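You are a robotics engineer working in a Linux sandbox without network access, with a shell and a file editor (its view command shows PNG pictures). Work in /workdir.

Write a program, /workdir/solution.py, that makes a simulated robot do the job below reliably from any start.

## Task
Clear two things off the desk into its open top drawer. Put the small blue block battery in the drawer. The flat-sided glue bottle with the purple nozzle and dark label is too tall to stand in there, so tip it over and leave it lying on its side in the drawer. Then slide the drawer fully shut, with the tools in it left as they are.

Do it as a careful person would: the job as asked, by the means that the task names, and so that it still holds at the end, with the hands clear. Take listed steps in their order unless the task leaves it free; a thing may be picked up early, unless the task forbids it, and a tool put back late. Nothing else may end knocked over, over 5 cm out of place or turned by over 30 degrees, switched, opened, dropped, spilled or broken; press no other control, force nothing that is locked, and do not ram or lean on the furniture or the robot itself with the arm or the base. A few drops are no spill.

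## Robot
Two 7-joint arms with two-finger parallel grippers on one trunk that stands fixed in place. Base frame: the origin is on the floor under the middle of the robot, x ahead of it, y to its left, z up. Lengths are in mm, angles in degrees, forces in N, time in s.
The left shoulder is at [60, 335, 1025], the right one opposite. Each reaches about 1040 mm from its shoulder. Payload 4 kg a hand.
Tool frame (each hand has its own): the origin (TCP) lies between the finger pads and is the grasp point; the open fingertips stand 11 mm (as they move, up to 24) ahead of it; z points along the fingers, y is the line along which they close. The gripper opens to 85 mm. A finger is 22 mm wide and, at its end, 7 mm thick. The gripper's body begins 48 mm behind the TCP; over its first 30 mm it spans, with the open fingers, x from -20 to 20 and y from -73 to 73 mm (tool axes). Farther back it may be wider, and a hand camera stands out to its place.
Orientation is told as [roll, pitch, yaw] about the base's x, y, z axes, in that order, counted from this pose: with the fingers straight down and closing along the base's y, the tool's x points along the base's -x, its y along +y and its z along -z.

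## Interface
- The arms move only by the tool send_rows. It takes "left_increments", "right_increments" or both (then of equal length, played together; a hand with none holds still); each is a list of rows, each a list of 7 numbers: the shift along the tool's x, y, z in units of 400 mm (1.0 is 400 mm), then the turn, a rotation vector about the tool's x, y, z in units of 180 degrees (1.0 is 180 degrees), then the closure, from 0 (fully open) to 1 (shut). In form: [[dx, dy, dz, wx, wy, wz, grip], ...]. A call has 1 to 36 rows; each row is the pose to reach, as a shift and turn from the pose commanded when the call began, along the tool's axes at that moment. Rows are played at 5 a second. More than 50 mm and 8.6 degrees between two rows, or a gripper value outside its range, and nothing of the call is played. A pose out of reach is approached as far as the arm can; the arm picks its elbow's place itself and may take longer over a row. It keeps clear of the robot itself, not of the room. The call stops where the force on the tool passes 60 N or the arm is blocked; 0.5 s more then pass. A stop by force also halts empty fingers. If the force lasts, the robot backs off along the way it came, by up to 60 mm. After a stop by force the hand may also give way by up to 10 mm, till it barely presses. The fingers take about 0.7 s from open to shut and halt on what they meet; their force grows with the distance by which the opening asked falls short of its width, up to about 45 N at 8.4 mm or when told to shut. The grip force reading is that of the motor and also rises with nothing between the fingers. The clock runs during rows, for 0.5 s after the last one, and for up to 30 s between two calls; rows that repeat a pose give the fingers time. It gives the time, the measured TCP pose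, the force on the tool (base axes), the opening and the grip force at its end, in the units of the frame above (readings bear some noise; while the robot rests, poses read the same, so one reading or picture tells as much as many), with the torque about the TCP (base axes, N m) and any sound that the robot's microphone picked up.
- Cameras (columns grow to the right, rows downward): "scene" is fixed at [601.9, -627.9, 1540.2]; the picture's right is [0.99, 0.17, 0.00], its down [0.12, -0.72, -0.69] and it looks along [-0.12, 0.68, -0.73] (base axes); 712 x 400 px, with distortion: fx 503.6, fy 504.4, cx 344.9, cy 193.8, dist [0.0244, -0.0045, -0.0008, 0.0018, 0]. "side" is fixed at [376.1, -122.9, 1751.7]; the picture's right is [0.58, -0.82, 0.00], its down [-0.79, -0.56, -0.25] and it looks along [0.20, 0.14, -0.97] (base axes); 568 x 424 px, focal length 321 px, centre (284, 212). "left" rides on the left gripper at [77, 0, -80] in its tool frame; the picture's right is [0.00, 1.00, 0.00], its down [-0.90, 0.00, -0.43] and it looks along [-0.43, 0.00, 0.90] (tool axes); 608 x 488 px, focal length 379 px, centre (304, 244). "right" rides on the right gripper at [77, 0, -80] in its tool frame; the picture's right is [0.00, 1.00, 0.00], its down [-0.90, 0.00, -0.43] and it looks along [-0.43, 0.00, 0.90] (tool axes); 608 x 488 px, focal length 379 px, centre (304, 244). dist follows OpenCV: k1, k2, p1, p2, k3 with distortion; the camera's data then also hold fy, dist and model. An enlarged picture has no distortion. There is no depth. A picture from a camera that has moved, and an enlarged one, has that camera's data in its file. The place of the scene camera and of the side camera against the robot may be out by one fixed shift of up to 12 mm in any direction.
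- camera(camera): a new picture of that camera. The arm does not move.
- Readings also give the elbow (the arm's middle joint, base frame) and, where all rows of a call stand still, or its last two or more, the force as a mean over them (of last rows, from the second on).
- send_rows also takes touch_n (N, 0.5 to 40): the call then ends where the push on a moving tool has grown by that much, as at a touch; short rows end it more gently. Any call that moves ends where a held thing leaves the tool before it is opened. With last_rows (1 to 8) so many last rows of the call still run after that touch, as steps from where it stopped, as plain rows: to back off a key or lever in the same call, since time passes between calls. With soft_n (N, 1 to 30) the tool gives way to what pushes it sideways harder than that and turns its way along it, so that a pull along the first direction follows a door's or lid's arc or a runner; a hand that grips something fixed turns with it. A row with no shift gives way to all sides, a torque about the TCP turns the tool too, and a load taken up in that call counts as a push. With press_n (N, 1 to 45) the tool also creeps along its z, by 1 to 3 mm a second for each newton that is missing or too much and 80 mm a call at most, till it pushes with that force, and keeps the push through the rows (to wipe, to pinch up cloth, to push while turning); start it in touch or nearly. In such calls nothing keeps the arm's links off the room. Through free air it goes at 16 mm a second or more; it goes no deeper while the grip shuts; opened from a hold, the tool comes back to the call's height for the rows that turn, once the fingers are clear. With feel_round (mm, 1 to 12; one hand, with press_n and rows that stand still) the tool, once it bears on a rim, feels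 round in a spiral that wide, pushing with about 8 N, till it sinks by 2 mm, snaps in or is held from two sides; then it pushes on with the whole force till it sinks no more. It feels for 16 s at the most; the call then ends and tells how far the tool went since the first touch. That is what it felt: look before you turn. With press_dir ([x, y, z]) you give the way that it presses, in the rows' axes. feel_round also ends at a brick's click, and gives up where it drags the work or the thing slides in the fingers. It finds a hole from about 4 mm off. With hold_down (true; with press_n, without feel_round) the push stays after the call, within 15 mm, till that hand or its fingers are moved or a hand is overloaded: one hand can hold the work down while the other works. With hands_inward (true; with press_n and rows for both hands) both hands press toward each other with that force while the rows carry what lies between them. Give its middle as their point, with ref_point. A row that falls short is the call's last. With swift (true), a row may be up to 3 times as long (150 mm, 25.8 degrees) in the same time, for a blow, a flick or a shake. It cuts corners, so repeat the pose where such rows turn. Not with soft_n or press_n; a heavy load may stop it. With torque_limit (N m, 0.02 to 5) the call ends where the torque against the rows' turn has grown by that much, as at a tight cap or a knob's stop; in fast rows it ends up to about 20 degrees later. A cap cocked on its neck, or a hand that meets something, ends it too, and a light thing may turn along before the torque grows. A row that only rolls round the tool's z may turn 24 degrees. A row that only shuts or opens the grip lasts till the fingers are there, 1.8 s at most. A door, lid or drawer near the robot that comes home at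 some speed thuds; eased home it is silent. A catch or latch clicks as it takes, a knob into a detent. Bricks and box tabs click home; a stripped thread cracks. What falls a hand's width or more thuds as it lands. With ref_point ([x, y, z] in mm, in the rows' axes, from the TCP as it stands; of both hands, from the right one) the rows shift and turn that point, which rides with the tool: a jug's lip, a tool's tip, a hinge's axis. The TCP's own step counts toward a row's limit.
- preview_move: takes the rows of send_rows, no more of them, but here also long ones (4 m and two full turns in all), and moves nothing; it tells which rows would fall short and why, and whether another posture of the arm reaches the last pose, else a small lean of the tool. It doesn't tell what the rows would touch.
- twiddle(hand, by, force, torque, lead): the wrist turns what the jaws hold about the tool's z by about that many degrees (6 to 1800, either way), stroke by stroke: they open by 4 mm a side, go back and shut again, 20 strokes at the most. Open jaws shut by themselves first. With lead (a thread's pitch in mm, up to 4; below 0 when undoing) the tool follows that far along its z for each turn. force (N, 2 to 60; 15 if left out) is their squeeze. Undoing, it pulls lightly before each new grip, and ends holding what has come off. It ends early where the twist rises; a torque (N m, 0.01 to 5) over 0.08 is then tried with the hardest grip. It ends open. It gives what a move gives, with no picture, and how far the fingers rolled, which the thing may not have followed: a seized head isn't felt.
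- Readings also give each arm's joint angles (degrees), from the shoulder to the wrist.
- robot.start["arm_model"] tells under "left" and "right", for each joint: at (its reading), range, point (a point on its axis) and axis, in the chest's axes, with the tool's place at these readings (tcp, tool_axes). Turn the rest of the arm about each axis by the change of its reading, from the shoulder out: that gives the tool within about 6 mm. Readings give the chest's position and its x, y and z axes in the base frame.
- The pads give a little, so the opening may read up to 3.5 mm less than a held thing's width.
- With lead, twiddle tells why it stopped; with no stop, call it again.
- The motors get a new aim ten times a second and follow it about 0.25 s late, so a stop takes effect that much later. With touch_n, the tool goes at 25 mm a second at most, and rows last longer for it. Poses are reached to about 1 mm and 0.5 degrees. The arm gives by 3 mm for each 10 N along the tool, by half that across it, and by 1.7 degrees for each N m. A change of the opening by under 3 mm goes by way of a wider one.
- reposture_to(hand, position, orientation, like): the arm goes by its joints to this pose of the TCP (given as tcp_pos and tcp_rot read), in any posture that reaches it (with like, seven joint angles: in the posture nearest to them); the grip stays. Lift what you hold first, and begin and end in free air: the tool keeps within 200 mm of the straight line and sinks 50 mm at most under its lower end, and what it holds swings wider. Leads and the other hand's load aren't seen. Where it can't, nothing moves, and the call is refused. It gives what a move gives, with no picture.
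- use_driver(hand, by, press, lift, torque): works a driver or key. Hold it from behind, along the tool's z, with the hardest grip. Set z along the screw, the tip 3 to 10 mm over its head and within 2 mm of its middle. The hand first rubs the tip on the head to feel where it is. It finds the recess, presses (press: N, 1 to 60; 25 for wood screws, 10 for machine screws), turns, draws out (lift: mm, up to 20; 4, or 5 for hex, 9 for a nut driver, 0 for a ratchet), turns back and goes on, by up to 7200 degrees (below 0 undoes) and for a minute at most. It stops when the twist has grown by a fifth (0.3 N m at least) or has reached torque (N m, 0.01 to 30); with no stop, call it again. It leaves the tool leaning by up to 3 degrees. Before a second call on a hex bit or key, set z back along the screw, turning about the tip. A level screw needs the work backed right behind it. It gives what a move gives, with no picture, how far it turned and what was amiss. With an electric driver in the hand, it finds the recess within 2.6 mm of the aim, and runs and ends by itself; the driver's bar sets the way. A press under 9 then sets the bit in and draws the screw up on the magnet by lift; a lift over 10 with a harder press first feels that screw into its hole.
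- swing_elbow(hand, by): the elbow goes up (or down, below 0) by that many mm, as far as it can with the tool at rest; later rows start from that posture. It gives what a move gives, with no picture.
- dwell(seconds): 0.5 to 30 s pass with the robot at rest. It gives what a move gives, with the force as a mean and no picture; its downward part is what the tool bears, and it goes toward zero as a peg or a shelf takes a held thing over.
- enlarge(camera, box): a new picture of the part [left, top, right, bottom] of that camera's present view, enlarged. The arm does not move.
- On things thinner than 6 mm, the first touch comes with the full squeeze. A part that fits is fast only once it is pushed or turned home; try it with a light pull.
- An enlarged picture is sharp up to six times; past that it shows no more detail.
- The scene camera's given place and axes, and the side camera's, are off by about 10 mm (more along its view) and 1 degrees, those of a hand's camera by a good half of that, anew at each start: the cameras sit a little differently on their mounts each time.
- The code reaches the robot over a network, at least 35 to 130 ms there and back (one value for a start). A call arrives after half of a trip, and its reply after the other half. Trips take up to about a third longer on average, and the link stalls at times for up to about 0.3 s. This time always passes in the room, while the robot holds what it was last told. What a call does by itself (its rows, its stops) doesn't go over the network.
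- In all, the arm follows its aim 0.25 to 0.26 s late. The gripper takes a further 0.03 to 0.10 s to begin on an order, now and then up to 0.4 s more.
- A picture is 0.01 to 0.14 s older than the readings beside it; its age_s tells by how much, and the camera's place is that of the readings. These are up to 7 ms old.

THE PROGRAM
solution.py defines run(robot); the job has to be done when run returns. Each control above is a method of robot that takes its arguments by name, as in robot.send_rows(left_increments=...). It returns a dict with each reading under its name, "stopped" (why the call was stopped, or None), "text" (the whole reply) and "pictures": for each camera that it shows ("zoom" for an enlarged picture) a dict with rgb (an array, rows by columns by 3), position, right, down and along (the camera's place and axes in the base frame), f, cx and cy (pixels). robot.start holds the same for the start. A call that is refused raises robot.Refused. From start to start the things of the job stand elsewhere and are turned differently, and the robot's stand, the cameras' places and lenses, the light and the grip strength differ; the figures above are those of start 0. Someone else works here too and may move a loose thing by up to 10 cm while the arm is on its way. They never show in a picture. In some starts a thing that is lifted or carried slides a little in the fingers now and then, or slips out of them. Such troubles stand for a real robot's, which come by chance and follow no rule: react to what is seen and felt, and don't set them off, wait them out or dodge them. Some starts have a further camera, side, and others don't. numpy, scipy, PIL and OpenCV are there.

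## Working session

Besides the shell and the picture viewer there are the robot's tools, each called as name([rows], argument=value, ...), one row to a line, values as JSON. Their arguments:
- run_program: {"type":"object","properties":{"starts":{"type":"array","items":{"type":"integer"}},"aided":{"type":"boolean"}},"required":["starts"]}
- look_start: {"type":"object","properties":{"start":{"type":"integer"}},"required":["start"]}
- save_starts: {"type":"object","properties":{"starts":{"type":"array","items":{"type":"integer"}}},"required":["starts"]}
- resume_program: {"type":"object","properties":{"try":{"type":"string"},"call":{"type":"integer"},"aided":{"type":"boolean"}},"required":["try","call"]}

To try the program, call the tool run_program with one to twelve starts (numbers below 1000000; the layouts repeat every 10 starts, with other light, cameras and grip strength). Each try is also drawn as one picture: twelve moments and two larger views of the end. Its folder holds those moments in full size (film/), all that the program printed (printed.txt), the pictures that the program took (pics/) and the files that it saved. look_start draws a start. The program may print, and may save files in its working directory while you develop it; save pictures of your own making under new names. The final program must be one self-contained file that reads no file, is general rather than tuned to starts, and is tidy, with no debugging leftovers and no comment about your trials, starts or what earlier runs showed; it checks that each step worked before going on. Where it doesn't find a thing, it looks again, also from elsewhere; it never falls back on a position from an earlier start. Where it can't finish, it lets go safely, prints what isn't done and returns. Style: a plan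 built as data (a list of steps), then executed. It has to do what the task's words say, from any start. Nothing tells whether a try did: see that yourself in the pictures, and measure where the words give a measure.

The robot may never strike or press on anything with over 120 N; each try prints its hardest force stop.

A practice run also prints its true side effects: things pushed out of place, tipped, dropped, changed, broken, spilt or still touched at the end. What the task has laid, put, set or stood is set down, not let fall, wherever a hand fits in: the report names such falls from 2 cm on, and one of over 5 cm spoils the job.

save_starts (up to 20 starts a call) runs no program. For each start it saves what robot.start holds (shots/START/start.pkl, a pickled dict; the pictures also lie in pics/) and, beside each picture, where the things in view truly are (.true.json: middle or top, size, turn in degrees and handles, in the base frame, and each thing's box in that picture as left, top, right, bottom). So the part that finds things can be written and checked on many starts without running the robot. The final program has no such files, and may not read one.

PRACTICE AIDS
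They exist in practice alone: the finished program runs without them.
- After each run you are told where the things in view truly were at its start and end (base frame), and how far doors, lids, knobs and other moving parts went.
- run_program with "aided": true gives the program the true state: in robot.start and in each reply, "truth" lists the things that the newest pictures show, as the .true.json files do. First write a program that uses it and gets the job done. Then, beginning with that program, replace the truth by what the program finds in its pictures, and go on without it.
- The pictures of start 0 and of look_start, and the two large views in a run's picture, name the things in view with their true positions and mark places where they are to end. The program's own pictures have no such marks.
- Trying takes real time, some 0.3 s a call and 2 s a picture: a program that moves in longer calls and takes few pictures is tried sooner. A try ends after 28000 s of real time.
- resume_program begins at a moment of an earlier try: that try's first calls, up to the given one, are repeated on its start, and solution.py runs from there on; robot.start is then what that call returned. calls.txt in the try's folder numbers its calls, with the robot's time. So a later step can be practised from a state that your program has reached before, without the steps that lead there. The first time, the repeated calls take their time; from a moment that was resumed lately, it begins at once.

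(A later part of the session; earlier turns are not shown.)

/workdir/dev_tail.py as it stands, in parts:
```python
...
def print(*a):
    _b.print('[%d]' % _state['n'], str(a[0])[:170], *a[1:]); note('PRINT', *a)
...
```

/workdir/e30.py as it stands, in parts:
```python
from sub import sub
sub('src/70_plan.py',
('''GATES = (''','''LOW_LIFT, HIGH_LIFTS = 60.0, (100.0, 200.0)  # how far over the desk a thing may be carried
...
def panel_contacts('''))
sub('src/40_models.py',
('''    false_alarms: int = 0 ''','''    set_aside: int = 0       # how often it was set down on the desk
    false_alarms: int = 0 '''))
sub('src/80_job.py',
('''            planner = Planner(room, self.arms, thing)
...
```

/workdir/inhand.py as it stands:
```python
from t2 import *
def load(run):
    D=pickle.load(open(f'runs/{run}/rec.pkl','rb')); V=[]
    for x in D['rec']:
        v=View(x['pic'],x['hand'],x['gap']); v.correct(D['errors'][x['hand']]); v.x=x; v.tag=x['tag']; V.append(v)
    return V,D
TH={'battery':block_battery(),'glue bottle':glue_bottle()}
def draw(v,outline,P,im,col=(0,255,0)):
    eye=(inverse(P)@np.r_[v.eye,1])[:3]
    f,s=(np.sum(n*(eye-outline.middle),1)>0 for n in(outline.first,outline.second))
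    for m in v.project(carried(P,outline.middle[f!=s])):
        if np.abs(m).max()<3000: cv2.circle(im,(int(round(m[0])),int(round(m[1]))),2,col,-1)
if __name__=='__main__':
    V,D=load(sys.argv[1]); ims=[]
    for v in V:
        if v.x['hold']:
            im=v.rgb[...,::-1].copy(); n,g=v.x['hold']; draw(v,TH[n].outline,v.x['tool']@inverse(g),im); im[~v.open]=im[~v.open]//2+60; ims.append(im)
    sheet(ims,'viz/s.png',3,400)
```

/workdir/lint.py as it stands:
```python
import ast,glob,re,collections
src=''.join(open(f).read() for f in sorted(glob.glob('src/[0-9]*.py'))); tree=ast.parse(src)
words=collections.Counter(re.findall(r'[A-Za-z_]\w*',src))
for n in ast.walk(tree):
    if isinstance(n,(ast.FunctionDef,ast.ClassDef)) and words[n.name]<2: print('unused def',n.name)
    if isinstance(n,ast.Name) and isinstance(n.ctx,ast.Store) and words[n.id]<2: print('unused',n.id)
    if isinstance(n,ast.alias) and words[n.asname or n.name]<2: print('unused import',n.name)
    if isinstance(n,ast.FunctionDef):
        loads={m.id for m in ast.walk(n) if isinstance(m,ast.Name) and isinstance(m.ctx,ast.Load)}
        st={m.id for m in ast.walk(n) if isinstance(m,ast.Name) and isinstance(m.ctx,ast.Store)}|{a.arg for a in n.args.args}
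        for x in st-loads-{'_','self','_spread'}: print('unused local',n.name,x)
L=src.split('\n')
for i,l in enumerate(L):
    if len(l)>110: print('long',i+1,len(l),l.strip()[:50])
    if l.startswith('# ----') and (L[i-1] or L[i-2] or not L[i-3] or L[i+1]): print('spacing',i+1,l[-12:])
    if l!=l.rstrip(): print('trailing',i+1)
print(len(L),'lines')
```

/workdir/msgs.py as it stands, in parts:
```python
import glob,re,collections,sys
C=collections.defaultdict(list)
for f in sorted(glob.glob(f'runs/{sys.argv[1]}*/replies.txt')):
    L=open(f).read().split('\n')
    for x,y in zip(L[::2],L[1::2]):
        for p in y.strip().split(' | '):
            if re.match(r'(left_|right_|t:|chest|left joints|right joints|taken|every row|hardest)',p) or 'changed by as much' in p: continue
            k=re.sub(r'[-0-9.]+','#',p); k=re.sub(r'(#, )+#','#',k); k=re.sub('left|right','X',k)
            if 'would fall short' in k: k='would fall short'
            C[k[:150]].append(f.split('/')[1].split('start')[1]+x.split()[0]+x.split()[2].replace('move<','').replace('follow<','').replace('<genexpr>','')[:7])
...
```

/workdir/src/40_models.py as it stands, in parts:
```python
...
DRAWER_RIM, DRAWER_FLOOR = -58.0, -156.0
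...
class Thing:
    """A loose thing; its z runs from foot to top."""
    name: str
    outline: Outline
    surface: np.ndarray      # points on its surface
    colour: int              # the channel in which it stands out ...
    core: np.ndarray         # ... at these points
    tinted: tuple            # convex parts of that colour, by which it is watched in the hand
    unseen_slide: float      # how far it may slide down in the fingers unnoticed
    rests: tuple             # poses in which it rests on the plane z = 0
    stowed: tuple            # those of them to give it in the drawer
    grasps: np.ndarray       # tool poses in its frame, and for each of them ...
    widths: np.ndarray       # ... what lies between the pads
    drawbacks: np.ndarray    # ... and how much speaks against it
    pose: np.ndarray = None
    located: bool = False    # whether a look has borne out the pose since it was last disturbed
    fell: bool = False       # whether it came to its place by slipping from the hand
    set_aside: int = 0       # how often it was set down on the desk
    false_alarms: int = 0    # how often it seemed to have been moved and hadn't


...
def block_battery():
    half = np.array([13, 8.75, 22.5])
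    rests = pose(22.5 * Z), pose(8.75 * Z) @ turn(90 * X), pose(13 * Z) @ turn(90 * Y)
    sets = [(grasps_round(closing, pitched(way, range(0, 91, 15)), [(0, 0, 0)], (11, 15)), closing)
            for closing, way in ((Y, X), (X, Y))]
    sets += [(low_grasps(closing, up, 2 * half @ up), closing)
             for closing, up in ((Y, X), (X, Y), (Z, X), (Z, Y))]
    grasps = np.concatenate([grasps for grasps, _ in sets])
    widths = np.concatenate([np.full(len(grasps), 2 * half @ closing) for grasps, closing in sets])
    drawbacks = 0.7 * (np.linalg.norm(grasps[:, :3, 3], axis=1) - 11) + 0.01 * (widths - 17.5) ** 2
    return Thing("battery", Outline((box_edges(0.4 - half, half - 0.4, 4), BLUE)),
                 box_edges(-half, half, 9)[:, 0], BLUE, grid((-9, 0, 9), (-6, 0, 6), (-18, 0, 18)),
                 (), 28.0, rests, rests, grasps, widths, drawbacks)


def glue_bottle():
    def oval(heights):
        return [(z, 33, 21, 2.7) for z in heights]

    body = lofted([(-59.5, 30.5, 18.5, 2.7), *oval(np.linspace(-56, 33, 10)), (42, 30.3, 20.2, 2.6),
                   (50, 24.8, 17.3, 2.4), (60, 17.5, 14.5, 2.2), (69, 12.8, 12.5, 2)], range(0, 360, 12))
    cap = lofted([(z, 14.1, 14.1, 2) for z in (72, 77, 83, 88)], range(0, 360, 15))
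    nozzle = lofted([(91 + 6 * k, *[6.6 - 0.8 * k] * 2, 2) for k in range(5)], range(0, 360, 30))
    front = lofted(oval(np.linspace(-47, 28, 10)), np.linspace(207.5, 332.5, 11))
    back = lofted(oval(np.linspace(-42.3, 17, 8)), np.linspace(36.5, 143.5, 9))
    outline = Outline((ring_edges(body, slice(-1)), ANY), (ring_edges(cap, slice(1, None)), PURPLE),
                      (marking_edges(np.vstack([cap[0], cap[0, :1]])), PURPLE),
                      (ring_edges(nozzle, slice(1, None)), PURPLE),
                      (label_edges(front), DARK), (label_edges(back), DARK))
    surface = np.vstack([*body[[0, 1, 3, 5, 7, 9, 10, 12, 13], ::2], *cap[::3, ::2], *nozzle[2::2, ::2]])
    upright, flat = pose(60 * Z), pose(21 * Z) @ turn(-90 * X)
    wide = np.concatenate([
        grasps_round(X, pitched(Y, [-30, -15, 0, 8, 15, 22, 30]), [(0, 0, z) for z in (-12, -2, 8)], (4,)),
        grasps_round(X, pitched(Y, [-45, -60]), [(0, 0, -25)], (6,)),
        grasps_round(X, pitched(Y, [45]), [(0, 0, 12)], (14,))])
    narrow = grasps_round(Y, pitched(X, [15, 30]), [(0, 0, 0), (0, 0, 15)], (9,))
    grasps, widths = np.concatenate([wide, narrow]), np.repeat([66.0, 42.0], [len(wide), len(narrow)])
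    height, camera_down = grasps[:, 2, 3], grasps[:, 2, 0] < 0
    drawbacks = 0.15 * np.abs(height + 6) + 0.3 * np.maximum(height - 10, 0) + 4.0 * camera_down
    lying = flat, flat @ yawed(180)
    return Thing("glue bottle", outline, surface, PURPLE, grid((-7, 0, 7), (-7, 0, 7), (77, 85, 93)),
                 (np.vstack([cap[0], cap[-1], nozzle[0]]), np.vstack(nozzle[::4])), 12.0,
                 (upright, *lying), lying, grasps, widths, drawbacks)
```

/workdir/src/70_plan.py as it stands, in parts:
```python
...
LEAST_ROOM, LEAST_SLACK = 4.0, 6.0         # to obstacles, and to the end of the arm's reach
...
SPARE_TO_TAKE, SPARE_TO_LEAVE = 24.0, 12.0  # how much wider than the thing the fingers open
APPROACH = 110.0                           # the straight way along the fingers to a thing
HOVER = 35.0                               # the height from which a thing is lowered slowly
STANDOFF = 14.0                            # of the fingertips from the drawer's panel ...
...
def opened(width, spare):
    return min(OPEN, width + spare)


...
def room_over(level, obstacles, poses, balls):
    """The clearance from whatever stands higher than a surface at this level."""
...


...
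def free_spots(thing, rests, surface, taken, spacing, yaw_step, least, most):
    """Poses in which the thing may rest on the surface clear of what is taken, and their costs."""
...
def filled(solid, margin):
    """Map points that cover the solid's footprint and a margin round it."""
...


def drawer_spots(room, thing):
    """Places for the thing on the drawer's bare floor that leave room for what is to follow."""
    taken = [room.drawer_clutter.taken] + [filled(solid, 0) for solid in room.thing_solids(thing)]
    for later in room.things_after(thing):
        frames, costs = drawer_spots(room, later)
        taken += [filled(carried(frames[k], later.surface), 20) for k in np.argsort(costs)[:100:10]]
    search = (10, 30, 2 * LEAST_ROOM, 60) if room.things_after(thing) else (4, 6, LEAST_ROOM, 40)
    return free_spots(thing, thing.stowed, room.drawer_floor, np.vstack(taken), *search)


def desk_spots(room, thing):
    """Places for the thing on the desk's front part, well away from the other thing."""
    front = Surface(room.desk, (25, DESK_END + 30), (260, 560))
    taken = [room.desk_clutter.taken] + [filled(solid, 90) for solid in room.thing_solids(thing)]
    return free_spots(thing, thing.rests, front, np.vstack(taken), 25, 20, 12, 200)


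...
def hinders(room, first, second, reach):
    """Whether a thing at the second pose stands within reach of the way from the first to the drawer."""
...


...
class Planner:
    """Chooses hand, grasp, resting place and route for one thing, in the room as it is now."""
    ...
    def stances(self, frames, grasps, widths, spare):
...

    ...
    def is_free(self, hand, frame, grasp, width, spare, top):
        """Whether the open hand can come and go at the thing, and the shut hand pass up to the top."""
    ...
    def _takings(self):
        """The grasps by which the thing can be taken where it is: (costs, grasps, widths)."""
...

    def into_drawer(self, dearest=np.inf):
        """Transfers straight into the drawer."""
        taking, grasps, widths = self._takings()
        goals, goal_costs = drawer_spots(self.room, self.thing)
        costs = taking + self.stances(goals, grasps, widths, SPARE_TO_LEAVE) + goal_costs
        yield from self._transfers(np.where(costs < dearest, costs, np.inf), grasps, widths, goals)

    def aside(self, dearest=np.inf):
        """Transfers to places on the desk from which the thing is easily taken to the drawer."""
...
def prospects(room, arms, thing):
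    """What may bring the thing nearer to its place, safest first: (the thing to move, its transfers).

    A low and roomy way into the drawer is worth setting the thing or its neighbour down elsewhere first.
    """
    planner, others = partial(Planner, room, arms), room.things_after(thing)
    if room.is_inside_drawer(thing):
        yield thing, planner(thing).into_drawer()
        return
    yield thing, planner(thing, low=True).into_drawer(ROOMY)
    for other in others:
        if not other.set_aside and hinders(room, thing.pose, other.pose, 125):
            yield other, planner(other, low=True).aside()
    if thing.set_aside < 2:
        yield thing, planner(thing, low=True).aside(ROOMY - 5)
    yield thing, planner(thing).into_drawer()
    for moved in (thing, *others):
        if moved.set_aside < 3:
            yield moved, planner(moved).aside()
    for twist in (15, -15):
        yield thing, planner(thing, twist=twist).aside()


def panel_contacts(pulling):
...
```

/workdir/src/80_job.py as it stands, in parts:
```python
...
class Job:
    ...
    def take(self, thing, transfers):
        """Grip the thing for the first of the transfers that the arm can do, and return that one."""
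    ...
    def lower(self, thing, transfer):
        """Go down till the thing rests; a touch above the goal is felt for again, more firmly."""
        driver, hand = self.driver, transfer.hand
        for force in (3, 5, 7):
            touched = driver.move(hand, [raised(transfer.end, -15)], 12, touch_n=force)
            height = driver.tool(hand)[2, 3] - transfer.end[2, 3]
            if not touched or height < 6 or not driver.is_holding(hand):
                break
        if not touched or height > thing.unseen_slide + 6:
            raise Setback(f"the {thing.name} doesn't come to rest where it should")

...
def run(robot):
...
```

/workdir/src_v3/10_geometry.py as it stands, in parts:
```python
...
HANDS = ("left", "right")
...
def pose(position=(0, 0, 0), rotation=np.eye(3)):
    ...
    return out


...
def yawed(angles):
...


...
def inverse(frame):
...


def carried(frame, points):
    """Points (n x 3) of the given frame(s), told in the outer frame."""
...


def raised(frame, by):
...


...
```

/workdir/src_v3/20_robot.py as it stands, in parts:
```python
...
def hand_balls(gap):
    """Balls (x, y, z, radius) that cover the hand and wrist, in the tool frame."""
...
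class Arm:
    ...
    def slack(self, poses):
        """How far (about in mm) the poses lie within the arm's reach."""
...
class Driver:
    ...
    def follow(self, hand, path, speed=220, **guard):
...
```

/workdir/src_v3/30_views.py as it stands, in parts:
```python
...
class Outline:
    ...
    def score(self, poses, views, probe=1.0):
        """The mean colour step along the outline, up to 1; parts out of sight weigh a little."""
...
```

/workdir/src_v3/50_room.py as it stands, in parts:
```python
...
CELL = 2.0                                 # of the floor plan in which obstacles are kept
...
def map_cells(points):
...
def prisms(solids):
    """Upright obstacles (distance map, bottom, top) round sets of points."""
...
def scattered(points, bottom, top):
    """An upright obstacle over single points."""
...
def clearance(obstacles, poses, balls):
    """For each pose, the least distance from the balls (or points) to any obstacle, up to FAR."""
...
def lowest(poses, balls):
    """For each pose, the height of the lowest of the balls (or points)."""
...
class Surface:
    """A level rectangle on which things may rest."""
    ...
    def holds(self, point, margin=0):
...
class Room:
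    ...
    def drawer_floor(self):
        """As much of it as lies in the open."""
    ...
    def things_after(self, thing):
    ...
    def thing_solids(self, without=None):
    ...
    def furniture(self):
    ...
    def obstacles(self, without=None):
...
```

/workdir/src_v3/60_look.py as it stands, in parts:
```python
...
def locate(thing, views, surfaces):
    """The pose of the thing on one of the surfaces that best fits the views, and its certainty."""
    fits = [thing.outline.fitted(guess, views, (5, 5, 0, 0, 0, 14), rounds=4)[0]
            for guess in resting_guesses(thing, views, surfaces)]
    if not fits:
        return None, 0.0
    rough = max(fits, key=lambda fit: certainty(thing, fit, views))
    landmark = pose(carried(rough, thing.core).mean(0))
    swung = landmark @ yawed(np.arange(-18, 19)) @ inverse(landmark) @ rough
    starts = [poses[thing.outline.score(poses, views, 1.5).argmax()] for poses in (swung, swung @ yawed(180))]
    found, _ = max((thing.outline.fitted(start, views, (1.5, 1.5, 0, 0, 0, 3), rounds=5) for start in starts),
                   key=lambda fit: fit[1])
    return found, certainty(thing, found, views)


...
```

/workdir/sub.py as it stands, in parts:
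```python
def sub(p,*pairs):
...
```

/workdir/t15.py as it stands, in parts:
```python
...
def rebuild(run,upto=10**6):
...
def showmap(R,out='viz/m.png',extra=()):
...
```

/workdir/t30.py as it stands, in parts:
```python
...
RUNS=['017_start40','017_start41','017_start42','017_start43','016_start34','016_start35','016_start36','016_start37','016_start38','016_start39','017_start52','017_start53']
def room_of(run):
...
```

View /workdir/runs/018_start63/film.png

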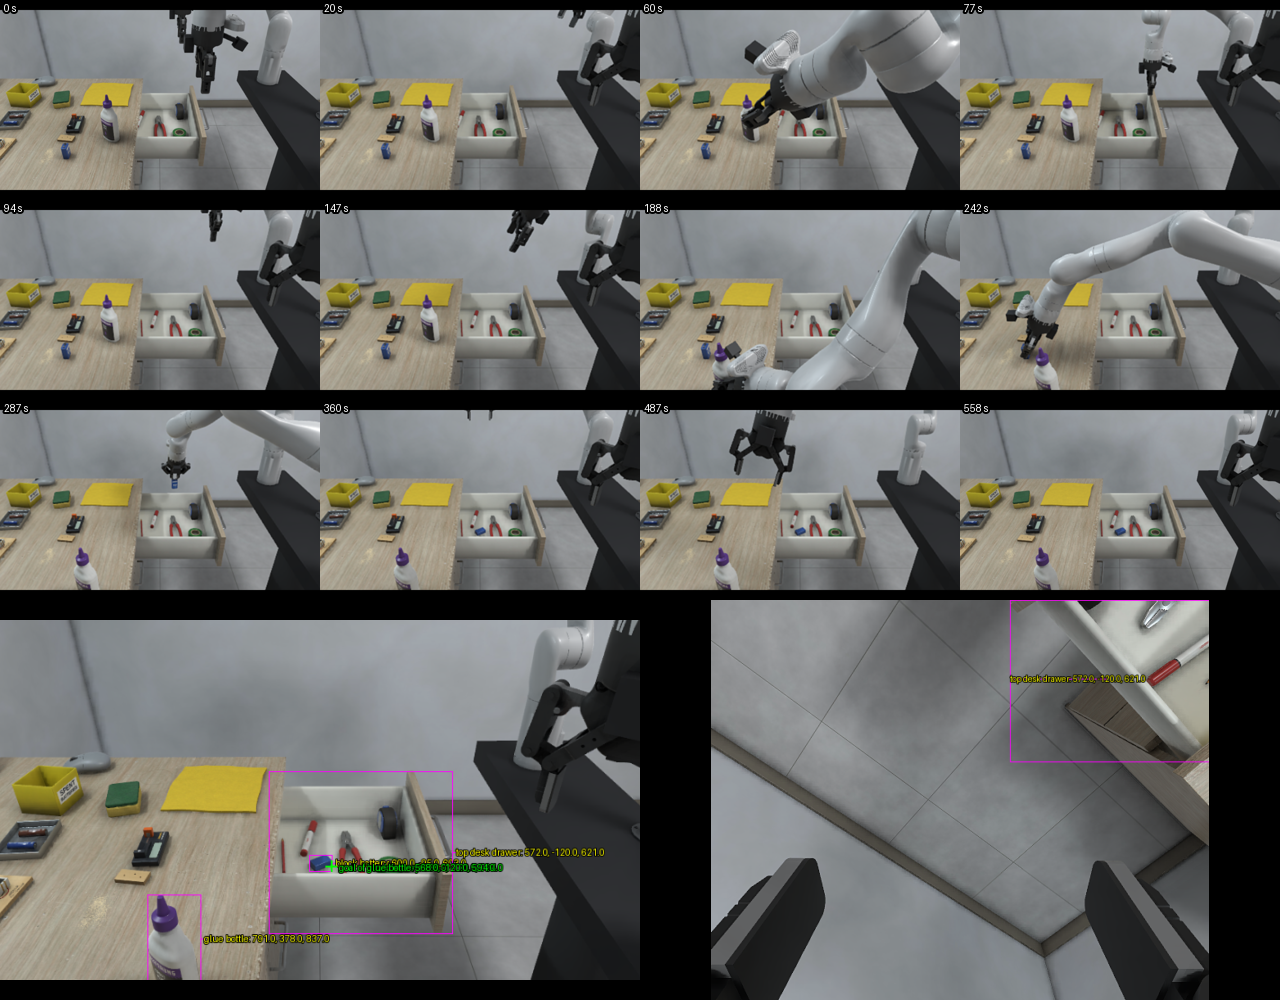

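```bash
cd /workdir && cat > t32.py <<'EOF'
from t15 import *
R,arms,B,G,V=rebuild('018_start63',160)
D=inverse(R.desk)
print((D@B.pose).round(2),(D@G.pose)[:3,3])
showmap(R)
P=Planner(R,arms,B); c,g,w=P._takings(); print(len(g),np.sort(c.ravel())[:10])
goals,gc=drawer_spots(R,B); print('battery spots',len(goals))
goals2,gc2=drawer_spots(R,G); print('bottle spots',len(goals2), gc2.min() if len(gc2) else None)
if len(g):
    cc=P.stances(goals,g,w,SPARE_TO_LEAVE); print(np.isfinite(cc).sum((2)))
    for k in range(len(g)):
        tool=B.pose@g[k]; print(w[k],(D@tool)[:3,2]*10,(D@tool)[:3,0]*10,c[:,k,0],[P.is_free(h,B.pose,g[k],w[k],SPARE_TO_TAKE,raised(tool,140)) for h in HANDS])
# by obstacle
tools=B.pose@B.grasps; down=tools[:,2,2]<0.01
for k in np.flatnonzero(down):
    balls=hand_balls(opened(B.widths[k],SPARE_TO_TAKE)); lv=R.drawer_floor.level
    h=min(lowest(tools[k],balls),lowest(tools[k],hand_balls(B.widths[k])))-lv
    if h>2.5: print(k,B.widths[k],(D@tools[k])[:3,2]*10,'furn %.0f'%room_over(lv,prisms(R.furniture()),tools[k],balls),'clut %.0f'%room_over(lv,R.drawer_clutter.obstacles,tools[k],balls),[round(float(arms[x].slack(tools[k]))) for x in HANDS])
pickle.dump((R.desk,R.drawer,B.pose,G.pose,tuple(R.desk_clutter),tuple(R.drawer_clutter)),open('viz/room_018_start63.pkl','wb'))
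cv2.imwrite('viz/s.png',np.hstack([v.rgb[...,::-1] for v in V if 128<v.x['n']<147][-2:]))
EOF
python t32.py
```

```text
[[   0.5    0.     0.8  -88.2]
 [  -0.8    0.     0.5   25.6]
 [   0.    -1.     0.  -147.2]
 [   0.     0.     0.     1. ]] [101.1 497.3  60. ]
8 [22.2 24.1 26.7 26.7 27.4 27.4 27.4 27.4 28.5 28.5]
battery spots 2160
bottle spots 566 7.142857
[[0 0 0 0 0 0 0 0]
 [0 0 0 0 0 0 0 0]]
26.0 [-2.2 -1.4 -9.7] [-8.1 -5.2  2.6] [ inf 37.9] [np.False_, np.False_]
26.0 [  0.  -0. -10.] [-8.4 -5.4 -0. ] [24.1 22.2] [np.True_, np.True_]
26.0 [ 2.2  1.4 -9.7] [-8.1 -5.2 -2.6] [28.5 27.4] [np.True_, np.True_]
26.0 [ 2.2  1.4 -9.7] [8.1 5.2 2.6] [28.5 27.4] [np.True_, np.True_]
26.0 [ 4.2  2.7 -8.7] [-7.3 -4.7 -5. ] [27.4 26.7] [np.True_, np.True_]
26.0 [ 4.2  2.7 -8.7] [7.3 4.7 5. ] [27.4 26.7] [np.True_, np.True_]
26.0 [ 6.   3.8 -7.1] [-6.  -3.8 -7.1] [29.7 29. ] [np.False_, np.False_]
26.0 [ 6.   3.8 -7.1] [6.  3.8 7.1] [29.7 29. ] [np.True_, np.True_]
149 26.0 [-7.3 -4.7 -5. ] furn -40 clut -21 [-128, -171]
153 26.0 [-6.  -3.8 -7.1] furn -40 clut 0 [-82, -105]
155 26.0 [-6.  -3.8 -7.1] furn -40 clut 0 [-82, -105]
157 26.0 [-4.2 -2.7 -8.7] furn -20 clut 0 [-36, -30]
159 26.0 [-4.2 -2.7 -8.7] furn -20 clut 2 [-36, -30]
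161 26.0 [-2.2 -1.4 -9.7] furn 4 clut 6 [5, 51]
163 26.0 [-2.2 -1.4 -9.7] furn 0 clut 6 [5, 51]
165 26.0 [  0.  -0. -10.] furn 32 clut 8 [37, 134]
167 26.0 [  0.  -0. -10.] furn 0 clut 8 [37, 134]
169 26.0 [ 2.2  1.4 -9.7] furn 55 clut 6 [59, 162]
171 26.0 [ 2.2  1.4 -9.7] furn 22 clut 6 [59, 162]
173 26.0 [ 4.2  2.7 -8.7] furn 60 clut 7 [65, 119]
175 26.0 [ 4.2  2.7 -8.7] furn 50 clut 7 [65, 119]
177 26.0 [ 6.   3.8 -7.1] furn 36 clut 6 [56, 94]
179 26.0 [ 6.   3.8 -7.1] furn 60 clut 6 [56, 94]
183 26.0 [ 7.3  4.7 -5. ] furn -7 clut 0 [33, 90]
223 45.0 [ 4.7 -7.3 -5. ] furn -26 clut -12 [134, 69]
225 45.0 [ 3.8 -6.  -7.1] furn 0 clut 0 [158, 105]
227 45.0 [ 3.8 -6.  -7.1] furn 18 clut 0 [158, 105]
229 45.0 [ 2.7 -4.2 -8.7] furn 10 clut 0 [169, 129]
231 45.0 [ 2.7 -4.2 -8.7] furn 37 clut 0 [169, 129]
233 45.0 [ 1.4 -2.2 -9.7] furn 29 clut 0 [114, 140]
235 45.0 [ 1.4 -2.2 -9.7] furn 33 clut 0 [114, 140]
237 45.0 [  0.  -0. -10.] furn 21 clut 0 [37, 134]
239 45.0 [  0.  -0. -10.] furn 13 clut 0 [37, 134]
241 45.0 [-1.4  2.2 -9.7] furn 17 clut 0 [-43, 115]
243 45.0 [-1.4  2.2 -9.7] furn 0 clut 0 [-43, 115]
245 45.0 [-2.7  4.2 -8.7] furn 4 clut 0 [-121, 84]
247 45.0 [-2.7  4.2 -8.7] furn 0 clut 0 [-121, 84]
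249 45.0 [-3.8  6.  -7.1] furn -27 clut 0 [-194, 43]
251 45.0 [-3.8  6.  -7.1] furn -27 clut 0 [-194, 43]
253 45.0 [-4.7  7.3 -5. ] furn -40 clut 0 [-258, -2]
```

```bash
cd /workdir && cat > e31.py <<'EOF'
from sub import sub
sub('src/40_models.py',
('''    rests: tuple             # poses in which it rests on the plane z = 0
''','''    sides: tuple             # turns about its z that keep its shape but change its looks
    rests: tuple             # poses in which it rests on the plane z = 0
'''),
('''(), 28.0, rests, rests,''','''(), 40.0, (0,), rests, rests,'''),
('''np.vstack(nozzle[::4])), 12.0,
''','''np.vstack(nozzle[::4])), 12.0, (0, 180),
'''))
sub('src/60_look.py',
('''    starts = [poses[thing.outline.score(poses, views, 1.5).argmax()] for poses in (swung, swung @ yawed(180))]
''','''    starts = [poses[thing.outline.score(poses, views, 1.5).argmax()]
              for poses in swung @ yawed(thing.sides)[:, None]]
'''))
sub('src/70_plan.py',
('''HOVER = 35.0 ''','''FLAT = 24.0                                # the height up to which a tool may be lain upon
HOVER = 35.0 '''),
('''def desk_spots(''','''def perches(room, thing):
    """Places in the drawer where the thing would lie across flat tools, for want of bare floor."""
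    floor = room.drawer_floor
    above = Surface(raised(floor.frame, FLAT), floor.low, floor.high)
    points = above.points(CELL).reshape(-1, 3)
    taken = points[clearance(room.obstacles(without=thing), pose(points + 3 * Z), np.zeros((1, 3))) == 0]
    frames, costs = free_spots(thing, thing.stowed, above, taken, 8, 15, LEAST_ROOM, 200)
    covered = scattered(room.drawer_clutter.taken, 0, 0)[0].take(map_cells(carried(frames, thing.surface))) == 0
    return frames, costs + 60 * covered.mean(1)


def desk_spots('''),
('''    def into_drawer(self, dearest=np.inf):''','''    def into_drawer(self, dearest=np.inf, spots=drawer_spots):'''),
('''        goals, goal_costs = drawer_spots(self.room, self.thing)
        costs = taking''','''        goals, goal_costs = spots(self.room, self.thing)
        costs = taking'''),
('''        yield thing, planner(thing, twist=twist).aside()
''','''        yield thing, planner(thing, twist=twist).aside()
    yield thing, planner(thing).into_drawer(spots=perches)
'''))
sub('src/80_job.py',('[raised(transfer.end, -15)]','[raised(transfer.end, -FLAT - 6)]'))
EOF
python e31.py; python lint.py; cat > t33.py <<'EOF'
from t30 import *
R,arms,B,G=room_of('018_start63'); B.pose=B.pose@yawed(180); G.set_aside=1
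D=inverse(R.desk)
def desc(t): return t and (t.hand,t.width,np.round((D@t.goal)[:3,3]),np.round((D@t.goal)[:3,2],1),np.round((D@t.end)[:3,2],1))
t0=time.process_time()
print('battery again',desc(next(Planner(R,arms,B).into_drawer(),None)),time.process_time()-t0)
for k,(m,ts) in enumerate(prospects(R,arms,G)):
    t0=time.process_time(); t=next(ts,None); print(k,desc(t),round(time.process_time()-t0))
    if t: break
goals,gc=drawer_spots(R,G)
showmap(R,extra=[carried(t.goal,G.surface),carried(goals[gc.argmin()],G.surface)])
EOF
python t33.py
```

```text
unused def run
long 1104 112 covered = scattered(room.drawer_clutter.taken, 0, 
1744 lines
battery again ('right', np.float64(26.0), array([ -97.,  -32., -147.]), array([ 1., -0.,  0.]), array([ 0., -0., -1.])) 7.010117360999999
0 None 7
1 None 7
2 None 6
3 None 7
4 None 7
5 None 7
6 ('left', np.float64(66.0), array([ -81.,   22., -111.]), array([-0.5,  0.9,  0. ]), array([ 0.2, -0.3, -0.9])) 3
```

View /workdir/viz/m.png

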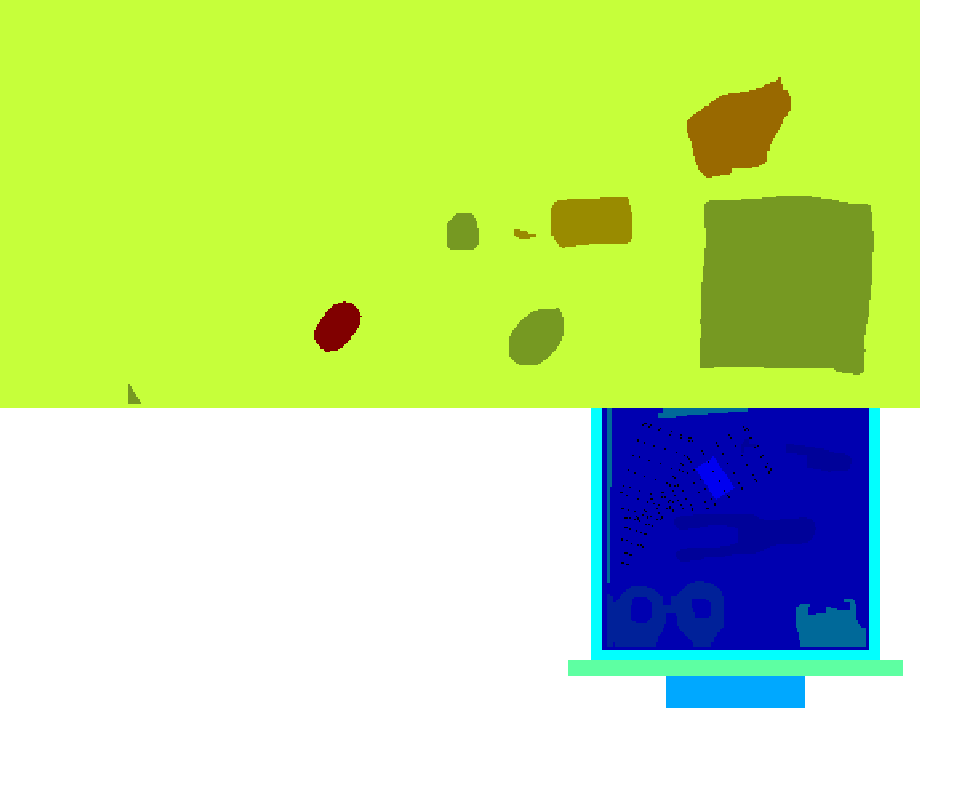

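```bash
cd /workdir && python - <<'EOF'
s=open('src/70_plan.py').read()
a=s.index('def drawer_spots('); b=s.index('def desk_spots(')
s=s[:a]+'''def taken_floor(room, thing):
    return np.vstack([room.drawer_clutter.taken] + [filled(solid, 0) for solid in room.thing_solids(thing)])


def drawer_spots(room, thing):
    """Places for the thing on the drawer's bare floor that leave room for what is to follow."""
    floor, taken = room.drawer_floor, [taken_floor(room, thing)]
    fine, coarse = (4, 6, LEAST_ROOM, 40), (10, 30, 2 * LEAST_ROOM, 60)
    for later in room.things_after(thing):
        frames, costs = free_spots(later, later.stowed, floor, room.drawer_clutter.taken, *fine)
        taken += [filled(carried(frames[k], later.surface), 20) for k in np.argsort(costs)[:100:10]]
    search = coarse if room.things_after(thing) else fine
    return free_spots(thing, thing.stowed, floor, np.vstack(taken), *search)


def perches(room, thing):
    """Places in the drawer where the thing would lie across something flat, for want of bare floor."""
    floor = room.drawer_floor
    above = Surface(raised(floor.frame, FLAT), floor.low, floor.high)
    points = above.points(CELL).reshape(-1, 3)
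    tall = points[clearance(room.obstacles(without=thing), pose(points + 3 * Z), np.zeros((1, 3))) == 0]
    frames, costs = free_spots(thing, thing.stowed, above, tall, 8, 15, LEAST_ROOM, 200)
    covering = np.isin(map_cells(carried(frames, thing.surface)), map_cells(taken_floor(room, thing)))
    return frames, costs + 60 * covering.mean(1)


'''+s[b:]
open('src/70_plan.py','w').write(s)
EOF
python lint.py; python t33.py; grep -v reposture runs/018_start51/log.txt | grep -v confirm | cut -c1-200; grep -v reposture runs/018_start73/log.txt | cut -c1-200 | sed -n 6,20p;  grep -v reposture runs/018_start51/log.txt | cut -c1-200 | sed -n 6,16p; python msgs.py 018
```

```text
unused def run
1749 lines
battery again ('right', np.float64(26.0), array([-217.,  -52., -147.]), array([-0.9, -0.5,  0. ]), array([-0., -0., -1.])) 7.10583895
0 None 6
1 None 6
2 None 5
3 None 6
4 None 6
5 None 6
6 ('left', np.float64(66.0), array([ -81.,   22., -111.]), array([-0.5,  0.9,  0. ]), array([ 0.2, -0.3, -0.9])) 3
[0] desk True [ 759.3 -118.2  750. ] [ 424.7 -116.7  750. ] q 0.37
[33] doubts [4.3 4.8]
[33] desk False [ 689.7 -120.2  752.7] [ 429.8 -120.5  752.7] q 0.63
[33] locate battery 8 0.50 [863.4 205.2 775.2] [ 0.  0. 10.] False
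[33] locate glue bottle 8 0.59 [783.6 188.3 812.7] [ 0.  0. 10.] False
[44] slid drawer False 370.3
[59] widened 373.4 best bottle room 22.4
[59] took battery None
[74] locate battery 2 0.41 [863.  205.5 775.2] [ 0.  0. 10.] [  0.5 179.2]
[80] locate battery 4 0.48 [863.6 205.1 775.2] [ 0.  0. 10.] [0.2 0.5]
[80] PRINT put the battery in the drawer: the battery seemed to have been moved
[80] took battery None
[92] took glue bottle ('left w42 grasp [ 8. -0.  4.] [-0.9  0.  -0.5] cam 0.9 goal [100. 500.  60.] [0. 0. 1.] lift 87', 41.6, 41.9)
[94]   slid False [-0.1  0.  -1.3  0.3  0.   0. ] gap 41.6
[95] PRINT carrying the glue bottle: the left hand was stopped on its way: stopped in row 8 (left hand): the held thing left the tool; the commanded pose is now the measured one
[99] delivered glue bottle fell True [787.6 310.2 812.4] [-0.1  0.  10. ]
[106] locate glue bottle 2 0.59 [822.8 217.4 812.7] [ 0.  0. 10.] [99.3 10.7]
[112] locate glue bottle 4 0.62 [822.6 217.5 812.7] [ 0.  0. 10.] [99.1 10.7]
[112] took battery None
[124] took glue bottle ('left w42 grasp [ 8. -0.  4.] [-0.9  0.  -0.5] cam 0.9 goal [100. 500.  60.] [0. 0. 1.] lift 127', 41.5, 41.7)
[126]   slid False [-0.6  0.  -0.8  0.3 -0.2  0. ] gap 41.5
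[128]   slid False [ 0.   0.  -0.8  0.  -0.2  0. ] gap 41.5
[130]   slid False [-0.4 -0.  -0.5 -0.  -0.   0. ] gap 41.5
[131] lowered [ 1.   0.7 -0.2]
[134] delivered glue bottle fell False [790.1 380.6 812.3] [-0.  0. 10.]
[142] locate glue bottle 2 0.54 [791.7 378.9 812.7] [ 0.  0. 10.] [2.4 0.3]
[154] took battery ('left w26 grasp [ 0. -6. 10.] [ 0.   0.5 -0.9] cam 0.5 goal [-227.  -42. -133.] [0. 0. 1.] lift 71', 26.4, 41.1)
[155]   slid False [0. 0. 0. 0. 0. 0.] gap 26.4
[156] PRINT carrying the battery: the left hand was stopped on its way: stopped in row 15 (left hand): the held thing left the tool; the commanded pose is now the measured one
[160] delivered battery fell True [747.9  -5.3 775.3] [-0.  0. 10.]
[167] locate battery 2 0.59 [766.6   0.8 775.2] [ 0.  0. 10.] [ 19.6 171.6]
[173] locate battery 4 0.59 [766.5   1.4 775.2] [ 0.  0. 10.] [ 19.8 168.3]
[187] took battery ('right w18 grasp [-6.  0. 10.] [ 0.5  0.  -0.9] cam -0.5 goal [-227.  -32. -133.] [0. 0. 1.] lift 71', 17.4, 41.5)
[188]   slid False [0. 0. 0. 0. 0. 0.] gap 17.4
[189]   slid False [0. 0. 0. 0. 0. 0.] gap 17.4
[190]   slid False [0. 0. 0. 0. 0. 0.] gap 17.4
[191] lowered [-0.2 -0.8  1.2]
[194] delivered battery fell False [ 462.1 -153.3  619.3] [ 0.1  0.  10. ]
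[202] locate battery 2 0.56 [ 457.2 -154.5  619.2] [ 0.  0. 10.] [  5.  179.9]
[216] took glue bottle ('left w66 grasp [  0.   4. -11.] [-0.  -1.  -0.1] cam 1.0 goal [ -81.   78. -135.] [-0.7  0.7  0. ] lift 71', 65.2, 42.4)
[218]   slid False [-0.2 -2.1 -2.1  0.4 -0.8  0. ] gap 65.2
[220]   slid False [-0.2 -2.6 -2.   0.8 -1.2  0. ] gap 65.2
[222]   slid False [-0.1 -1.9 -2.1  1.9 -0.4 -0. ] gap 65.2
[223] lowered [ 0.1 -0.   3.3]
[226] delivered glue bottle fell False [608.5 -42.4 617.9] [-7.4  6.7 -0.1]
[234] locate glue bottle 2 0.42 [612.4 -43.5 617.7] [-7.4  6.7  0. ] [4.  0.4]
[242] locate glue bottle 4 0.44 [611.6 -45.4 617.7] [-7.4  6.8  0. ] [4.4 0.8]
[255] slid drawer False 51.8
[269] slid drawer True -0.6
[272] PRINT Done.
[272] cpu 137 t 633.0
[42] slid drawer False 370.4
[59] widened 369.0 best bottle room 20.4
[59] took battery None
[74] locate battery 2 0.59 [903.5 222.5 773. ] [ 0.  0. 10.] [  0.3 177.6]
[74] PRINT put the battery in the drawer: the battery seemed to have been moved
[74] took battery None
[80]   confirm battery seen 0.39 sight True fit 0.38 colour None [0.3 1.9]
[80]   confirm glue bottle seen 1.00 sight True fit 0.53 colour 1 [0.4 0.1]
[82]   confirm battery seen 1.00 sight True fit 0.79 colour 1 [0.7 0.5]
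[82]   confirm glue bottle seen 0.99 sight True fit 0.72 colour 1 [0.6 0.5]
[84]   confirm battery seen 0.75 sight True fit 0.79 colour 1 [0.7 0.2]
[84]   confirm glue bottle seen 0.96 sight True fit 0.66 colour 1 [0.6 1.1]
[86] took glue bottle ('left w42 grasp [ 8. -0.  4.] [-0.9  0.  -0.5] cam 0.9 goal [100. 500.  60.] [0. 0. 1.] lift 84', 41.4, 37.6)
[88]   slid False [-0.3  0.  -0.9  0.2  0.1 -0. ] gap 41.4
[90]   slid False [-0.2  0.  -0.8  0.1 -0.   0. ] gap 41.4
[44] slid drawer False 370.3
[59] widened 373.4 best bottle room 22.4
[59] took battery None
[74] locate battery 2 0.41 [863.  205.5 775.2] [ 0.  0. 10.] [  0.5 179.2]
[80] locate battery 4 0.48 [863.6 205.1 775.2] [ 0.  0. 10.] [0.2 0.5]
[80] PRINT put the battery in the drawer: the battery seemed to have been moved
[80] took battery None
[86]   confirm battery seen 1.00 sight True fit 0.36 colour 1 [0.8 1.9]
[86]   confirm glue bottle seen 1.00 sight True fit 0.55 colour 1 [1.2 1.5]
[88]   confirm battery seen 1.00 sight True fit 0.66 colour 1 [1.6 2.6]
[88]   confirm glue bottle seen 0.94 sight True fit 0.68 colour 1 [1.4 0.8]
8 would fall short 
       
3 stopped in row # (X hand): the held thing X the tool; the commanded pose is now the measured one 
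       51[95]carry<d 51[156]carry<d 63[124]carry<d
1 heard: thud 
       63[124]carry<d
```

```bash
cd /workdir && cat > t34.py <<'EOF'
from t30 import *
def case(seed):
    rng=np.random.default_rng(seed); run=RUNS[seed%len(RUNS)]
    R,arms,B,G=room_of(run); D=inverse(R.desk)
    if hinders(R,B.pose,G.pose,125): G.pose=R.desk@pose((100,490,60))@yawed(140); G.set_aside=1
    taken=scattered(R.drawer_clutter.taken,0,0)[0]
    while True:
        p=(rng.uniform(-230,-15),rng.uniform(-60,160),DRAWER_FLOOR); rest=rng.choice([1,1,1,2,0])
        B.pose=R.desk@pose(p)@yawed(rng.uniform(0,360))@B.rests[rest]
        pts=carried(B.pose,B.surface)
        if taken.take(map_cells(pts)).min()>0 and all(R.drawer_floor.holds(q,-6) for q in pts): break
    out='%d %s B[%.0f %.0f] rest %d:'%(seed,run[-2:],p[0],p[1],rest)
    t=next(Planner(R,arms,B).into_drawer(),None)
    if t: B.pose=t.goal; out+=' retaken>%s'%np.round((D@t.goal)[:2,3])
    else: out+=' stays'
    for k in range(4):
        for moved,ts in prospects(R,arms,G):
            t=next(ts,None)
            if t: break
        else: return out+' FAIL'
        G.pose=t.goal; G.set_aside+=1; g=(D@t.goal)[:3,3]
        out+=' G>%s'%np.round(g)+(' PERCH' if -120<g[2]<0 else '')
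        if g[2]<0: return out
    return out+' LOOP'
if __name__=='__main__':
    with mp.get_context('spawn').Pool(2) as p:
        for r in p.imap(case,range(int(sys.argv[1]),int(sys.argv[2]))): print(r,flush=True)
EOF
OMP_NUM_THREADS=1 OPENBLAS_NUM_THREADS=1 timeout 575 python t34.py 0 48 2>&1
```

```text
0 40 B[-93 -1] rest 1: retaken>[-144. -132.] G>[125. 300.  60.] G>[ -90.   86. -135.]
1 41 B[-74 59] rest 0: retaken>[-144. -132.] G>[ -94.   94. -135.]
2 42 B[-101 100] rest 0: retaken>[-163.  118.] G>[ -89.   94. -135.]
3 43 B[-212 -8] rest 1: stays G>[ -79.   70. -135.]
4 34 B[-27 52] rest 0: stays G>[ -94.   94. -135.]
5 35 B[-57 118] rest 1: stays G>[150. 150.  60.] G>[ -74.   30. -135.]
6 36 B[-114 16] rest 0: stays G>[ -81.   78. -135.]
7 37 B[-96 137] rest 1: retaken>[-144. -132.] G>[ -74.   78. -135.]
8 38 B[-43 26] rest 1: stays G>[ -94.   98. -135.]
9 39 B[-76 141] rest 2: stays G>[ -80.   74. -135.]
10 52 B[-120 -30] rest 0: stays G>[ -82.   70. -135.]
11 53 B[-198 144] rest 2: stays G>[ -95.   94. -135.]
12 40 B[-205 137] rest 1: stays G>[125. 300.  60.] G>[ -90.   86. -135.]
13 41 B[-44 128] rest 1: stays G>[ -78.   66. -135.]
14 42 B[-51 19] rest 1: retaken>[-153. -132.] G>[ -77.   70. -135.]
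15 43 B[-81 119] rest 1: retaken>[-165.  128.] G>[ -91.   94. -135.]
16 34 B[-108 35] rest 2: stays G>[ -86.  102. -135.]
17 35 B[-99 102] rest 1: retaken>[-144. -132.] G>[150. 150.  60.] G>[ -98.   98. -135.]
18 36 B[-144 98] rest 0: stays G>[ -73.   62. -135.]
19 37 B[-163 98] rest 1: retaken>[-144. -132.] G>[ -74.   78. -135.]
20 38 B[-97 61] rest 0: retaken>[-164.  128.] G>[ -98.   94. -135.]
21 39 B[-62 73] rest 1: retaken>[-146. -132.] G>[ -96.   94. -135.]
22 52 B[-183 115] rest 1: retaken>[-234.  -32.] G>[ -78.   66. -135.]
23 53 B[-81 81] rest 1: retaken>[-215.  -52.] G>[ -83.   78. -135.]
24 40 B[-57 72] rest 2: retaken>[-144. -132.] G>[125. 300.  60.] G>[ -90.   86. -135.]
25 41 B[-230 -18] rest 1: stays G>[ -78.   70. -135.]
26 42 B[-55 61] rest 1: retaken>[-163.  128.] G>[ -89.   94. -135.]
27 43 B[-80 9] rest 0: retaken>[-215.  -52.] G>[ -79.   70. -135.]
28 34 B[-47 135] rest 0: stays G>[ -78.   66. -135.]
29 35 B[-202 -55] rest 1: stays G>[150. 150.  60.] G>[ -98.   98. -135.]
30 36 B[-62 131] rest 1: stays G>[ -77.   58. -135.]
31 37 B[-36 -45] rest 1: stays G>[ -74.   78. -135.]
32 38 B[-86 123] rest 0: stays G>[ -70.   22. -135.]
33 39 B[-103 19] rest 0: retaken>[-206.  -82.] G>[ -96.   94. -135.]
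34 52 B[-126 113] rest 1: retaken>[-234.  -32.] G>[ -78.   66. -135.]
35 53 B[-209 -60] rest 0: retaken>[-215.  -52.] G>[ -83.   78. -135.]
36 40 B[-83 52] rest 0: retaken>[-124. -132.] G>[125. 300.  60.] G>[ -78.   66. -135.]
37 41 B[-79 86] rest 1: retaken>[-214.  -42.] G>[ -78.   70. -135.]
38 42 B[-183 123] rest 1: stays G>[ -77.   78. -135.]
39 43 B[-105 114] rest 1: retaken>[-145. -132.] G>[ -79.   70. -135.]
40 34 B[-73 93] rest 1: retaken>[-144. -132.] G>[ -94.   98. -135.]
41 35 B[-47 17] rest 1: stays G>[150. 150.  60.] G>[ -94.   98. -135.]
42 36 B[-64 37] rest 1: retaken>[-213.  -52.] G>[ -77.   70. -135.]
43 37 B[-90 -50] rest 1: retaken>[-214.  -52.] G>[ -74.   78. -135.]
44 38 B[-142 147] rest 2: stays G>[ -70.   74. -135.]
45 39 B[-120 111] rest 2: retaken>[-226.  -42.] G>[ -96.   94. -135.]
46 52 B[-63 53] rest 1: retaken>[-234.  -32.] G>[ -78.   66. -135.]
47 53 B[-71 106] rest 1: retaken>[-155. -142.] G>[ -83.   78. -135.]
```

```bash
cd /workdir && cat > dev_perch.py <<'EOF'
_ds = drawer_spots
def _ds2(room, thing):
    if thing.name != 'battery': return _ds(room, thing)
    frames, costs = free_spots(thing, thing.stowed[1:2], room.drawer_floor, room.drawer_clutter.taken, 10, 30, 8, 400)
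    near = np.linalg.norm((inverse(room.desk) @ frames)[:, :2, 3] - (-92, 70), axis=1) < 22
    return frames[near], costs[near]
drawer_spots = _ds2
Planner.into_drawer.__defaults__ = (np.inf, _ds2)
EOF
cat src/[0-9]*.py dev_tail.py dev_perch.py > solution.py; python -c "import solution"
```

```text
(no output)
```

run_program(starts=[8,9,6])

```text
start 8: the program ran to its end; ended at 685 s after 279 calls; force stops 0; side effects: none; picture: runs/019_start8/film.png
truly, at the start (base frame, mm): block battery middle [718.0, 140.0, 774.0], turned 158.0 degrees; top desk drawer floor top [640.0, -70.0, 594.0], turned -90.0 degrees; glue bottle middle [799.0, 200.0, 837.0], turned -22.0 degrees; top desk drawer middle [643.0, -70.0, 621.0], slid to 300.0 (shut 0.0, open 380.0); tape measure middle [505.0, -180.0, 627.0], turned -82.0 degrees; pliers middle [597.0, -82.0, 602.0], turned -86.0 degrees; microfibre cloth middle [842.0, -132.0, 753.0]; insulating tape middle [515.0, -25.0, 603.0], turned -50.0 degrees; marker pen middle [700.0, -145.0, 603.0], turned -100.0 degrees; insulating tape middle [510.0, 50.0, 603.0], turned -90.0 degrees
truly, at the end (base frame, mm): block battery middle [987.0, 7.0, 603.0], turned -60.0 degrees; glue bottle middle [976.0, -110.0, 615.0], turned 135.0 degrees; top desk drawer middle [943.0, -70.0, 621.0], slid to -0.0 (shut 0.0, open 380.0)
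truly, parts that move: top desk drawer slides from 0 (shut) to 380 (open) mm: 300 at the start, -0 to 369.8 on the way, -0 at the end; tester slider slides from 0 (shut) to 14 (open) mm: -0 at the start, -0 to -0 on the way, -0 at the end; sprung jaw slides from 0 (shut) to 3 (open) mm: -0 at the start, -0 to -0 on the way, -0 at the end; middle desk drawer slides from 0 (shut) to 380 (open) mm: 0 at the start, 0 to 0 on the way, 0 at the end; connector lever seven turns from 0 (shut) to 16 (open) degrees: -0 at the start, -0 to -0 on the way, -0 at the end; connector lever five turns from 0 (shut) to 16 (open) degrees: -0 at the start, -0 to -0 on the way, -0 at the end
[278] Done.

start 9: the program ran to its end; ended at 384 s after 155 calls; force stops 0; side effects: none; picture: runs/019_start9/film.png
truly, at the start (base frame, mm): block battery middle [659.0, -56.0, 774.0], turned -173.0 degrees; top desk drawer floor top [590.0, -170.0, 594.0], turned -90.0 degrees; glue bottle middle [848.0, 195.0, 837.0], turned -64.0 degrees; top desk drawer middle [593.0, -170.0, 621.0], slid to 300.0 (shut 0.0, open 380.0); tape measure middle [455.0, -280.0, 627.0], turned -82.0 degrees; microfibre cloth middle [792.0, -232.0, 753.0]; pliers middle [547.0, -182.0, 602.0], turned -86.0 degrees; insulating tape middle [465.0, -125.0, 603.0], turned -50.0 degrees; marker pen middle [650.0, -245.0, 603.0], turned -100.0 degrees; insulating tape middle [460.0, -50.0, 603.0], turned -90.0 degrees; pencil middle [710.0, -160.0, 598.0], turned -85.0 degrees
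truly, at the end (base frame, mm): block battery middle [938.0, -101.0, 603.0], turned -90.0 degrees; glue bottle middle [911.0, -209.0, 615.0], turned 165.0 degrees; top desk drawer middle [893.0, -170.0, 621.0], slid to -0.0 (shut 0.0, open 380.0)
truly, parts that move: top desk drawer slides from 0 (shut) to 380 (open) mm: 300 at the start, -0 to 368.1 on the way, -0 at the end; tester slider slides from 0 (shut) to 14 (open) mm: -0 at the start, -0 to -0 on the way, -0 at the end; middle desk drawer slides from 0 (shut) to 380 (open) mm: 0 at the start, 0 to 0 on the way, 0 at the end; sprung jaw slides from 0 (shut) to 3 (open) mm: -0 at the start, -0 to -0 on the way, -0 at the end; connector lever seven turns from 0 (shut) to 16 (open) degrees: -0 at the start, -0 to -0 on the way, -0 at the end
[155] Done.

start 6: the program ran to its end; ended at 420 s after 166 calls; force stops 0; side effects: none; picture: runs/019_start6/film.png
truly, at the start (base frame, mm): block battery middle [635.0, 246.0, 774.0], turned -37.0 degrees; top desk drawer floor top [750.0, -56.0, 594.0], turned -45.0 degrees; glue bottle middle [730.0, 146.0, 837.0], turned -139.0 degrees; top desk drawer middle [752.0, -54.0, 621.0], slid to 300.0 (shut 0.0, open 380.0)
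truly, at the end (base frame, mm): block battery middle [941.0, 257.0, 603.0], turned 160.0 degrees; glue bottle middle [907.0, 210.0, 620.0], turned 76.0 degrees; top desk drawer middle [964.0, 158.0, 621.0], slid to -0.0 (shut 0.0, open 380.0); red holder lead middle [558.0, 681.0, 751.0]
truly, parts that move: top desk drawer slides from 0 (shut) to 380 (open) mm: 300 at the start, -0 to 372.1 on the way, -0 at the end; tester slider slides from 0 (shut) to 14 (open) mm: -0 at the start, -0 to -0 on the way, -0 at the end; sprung jaw slides from 0 (shut) to 3 (open) mm: -0 at the start, -0 to -0 on the way, -0 at the end; connector lever seven turns from 0 (shut) to 16 (open) degrees: -0 at the start, -0 to -0 on the way, -0 at the end; connector lever five turns from 0 (shut) to 16 (open) degrees: -0 at the start, -0 to -0 on the way, -0 at the end; connector lever eight turns from 0 (shut) to 16 (open) degrees: -0 at the start, -0 to -0 on the way, -0 at the end; connector lever six turns from 0 (shut) to 16 (open) degrees: -0 at the start, -0 to -0 on the way, -0 at the end; middle desk drawer slides from 0 (shut) to 380 (open) mm: 0 at the start, 0 to 0 on the way, 0 at the end
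[166] Done.
```

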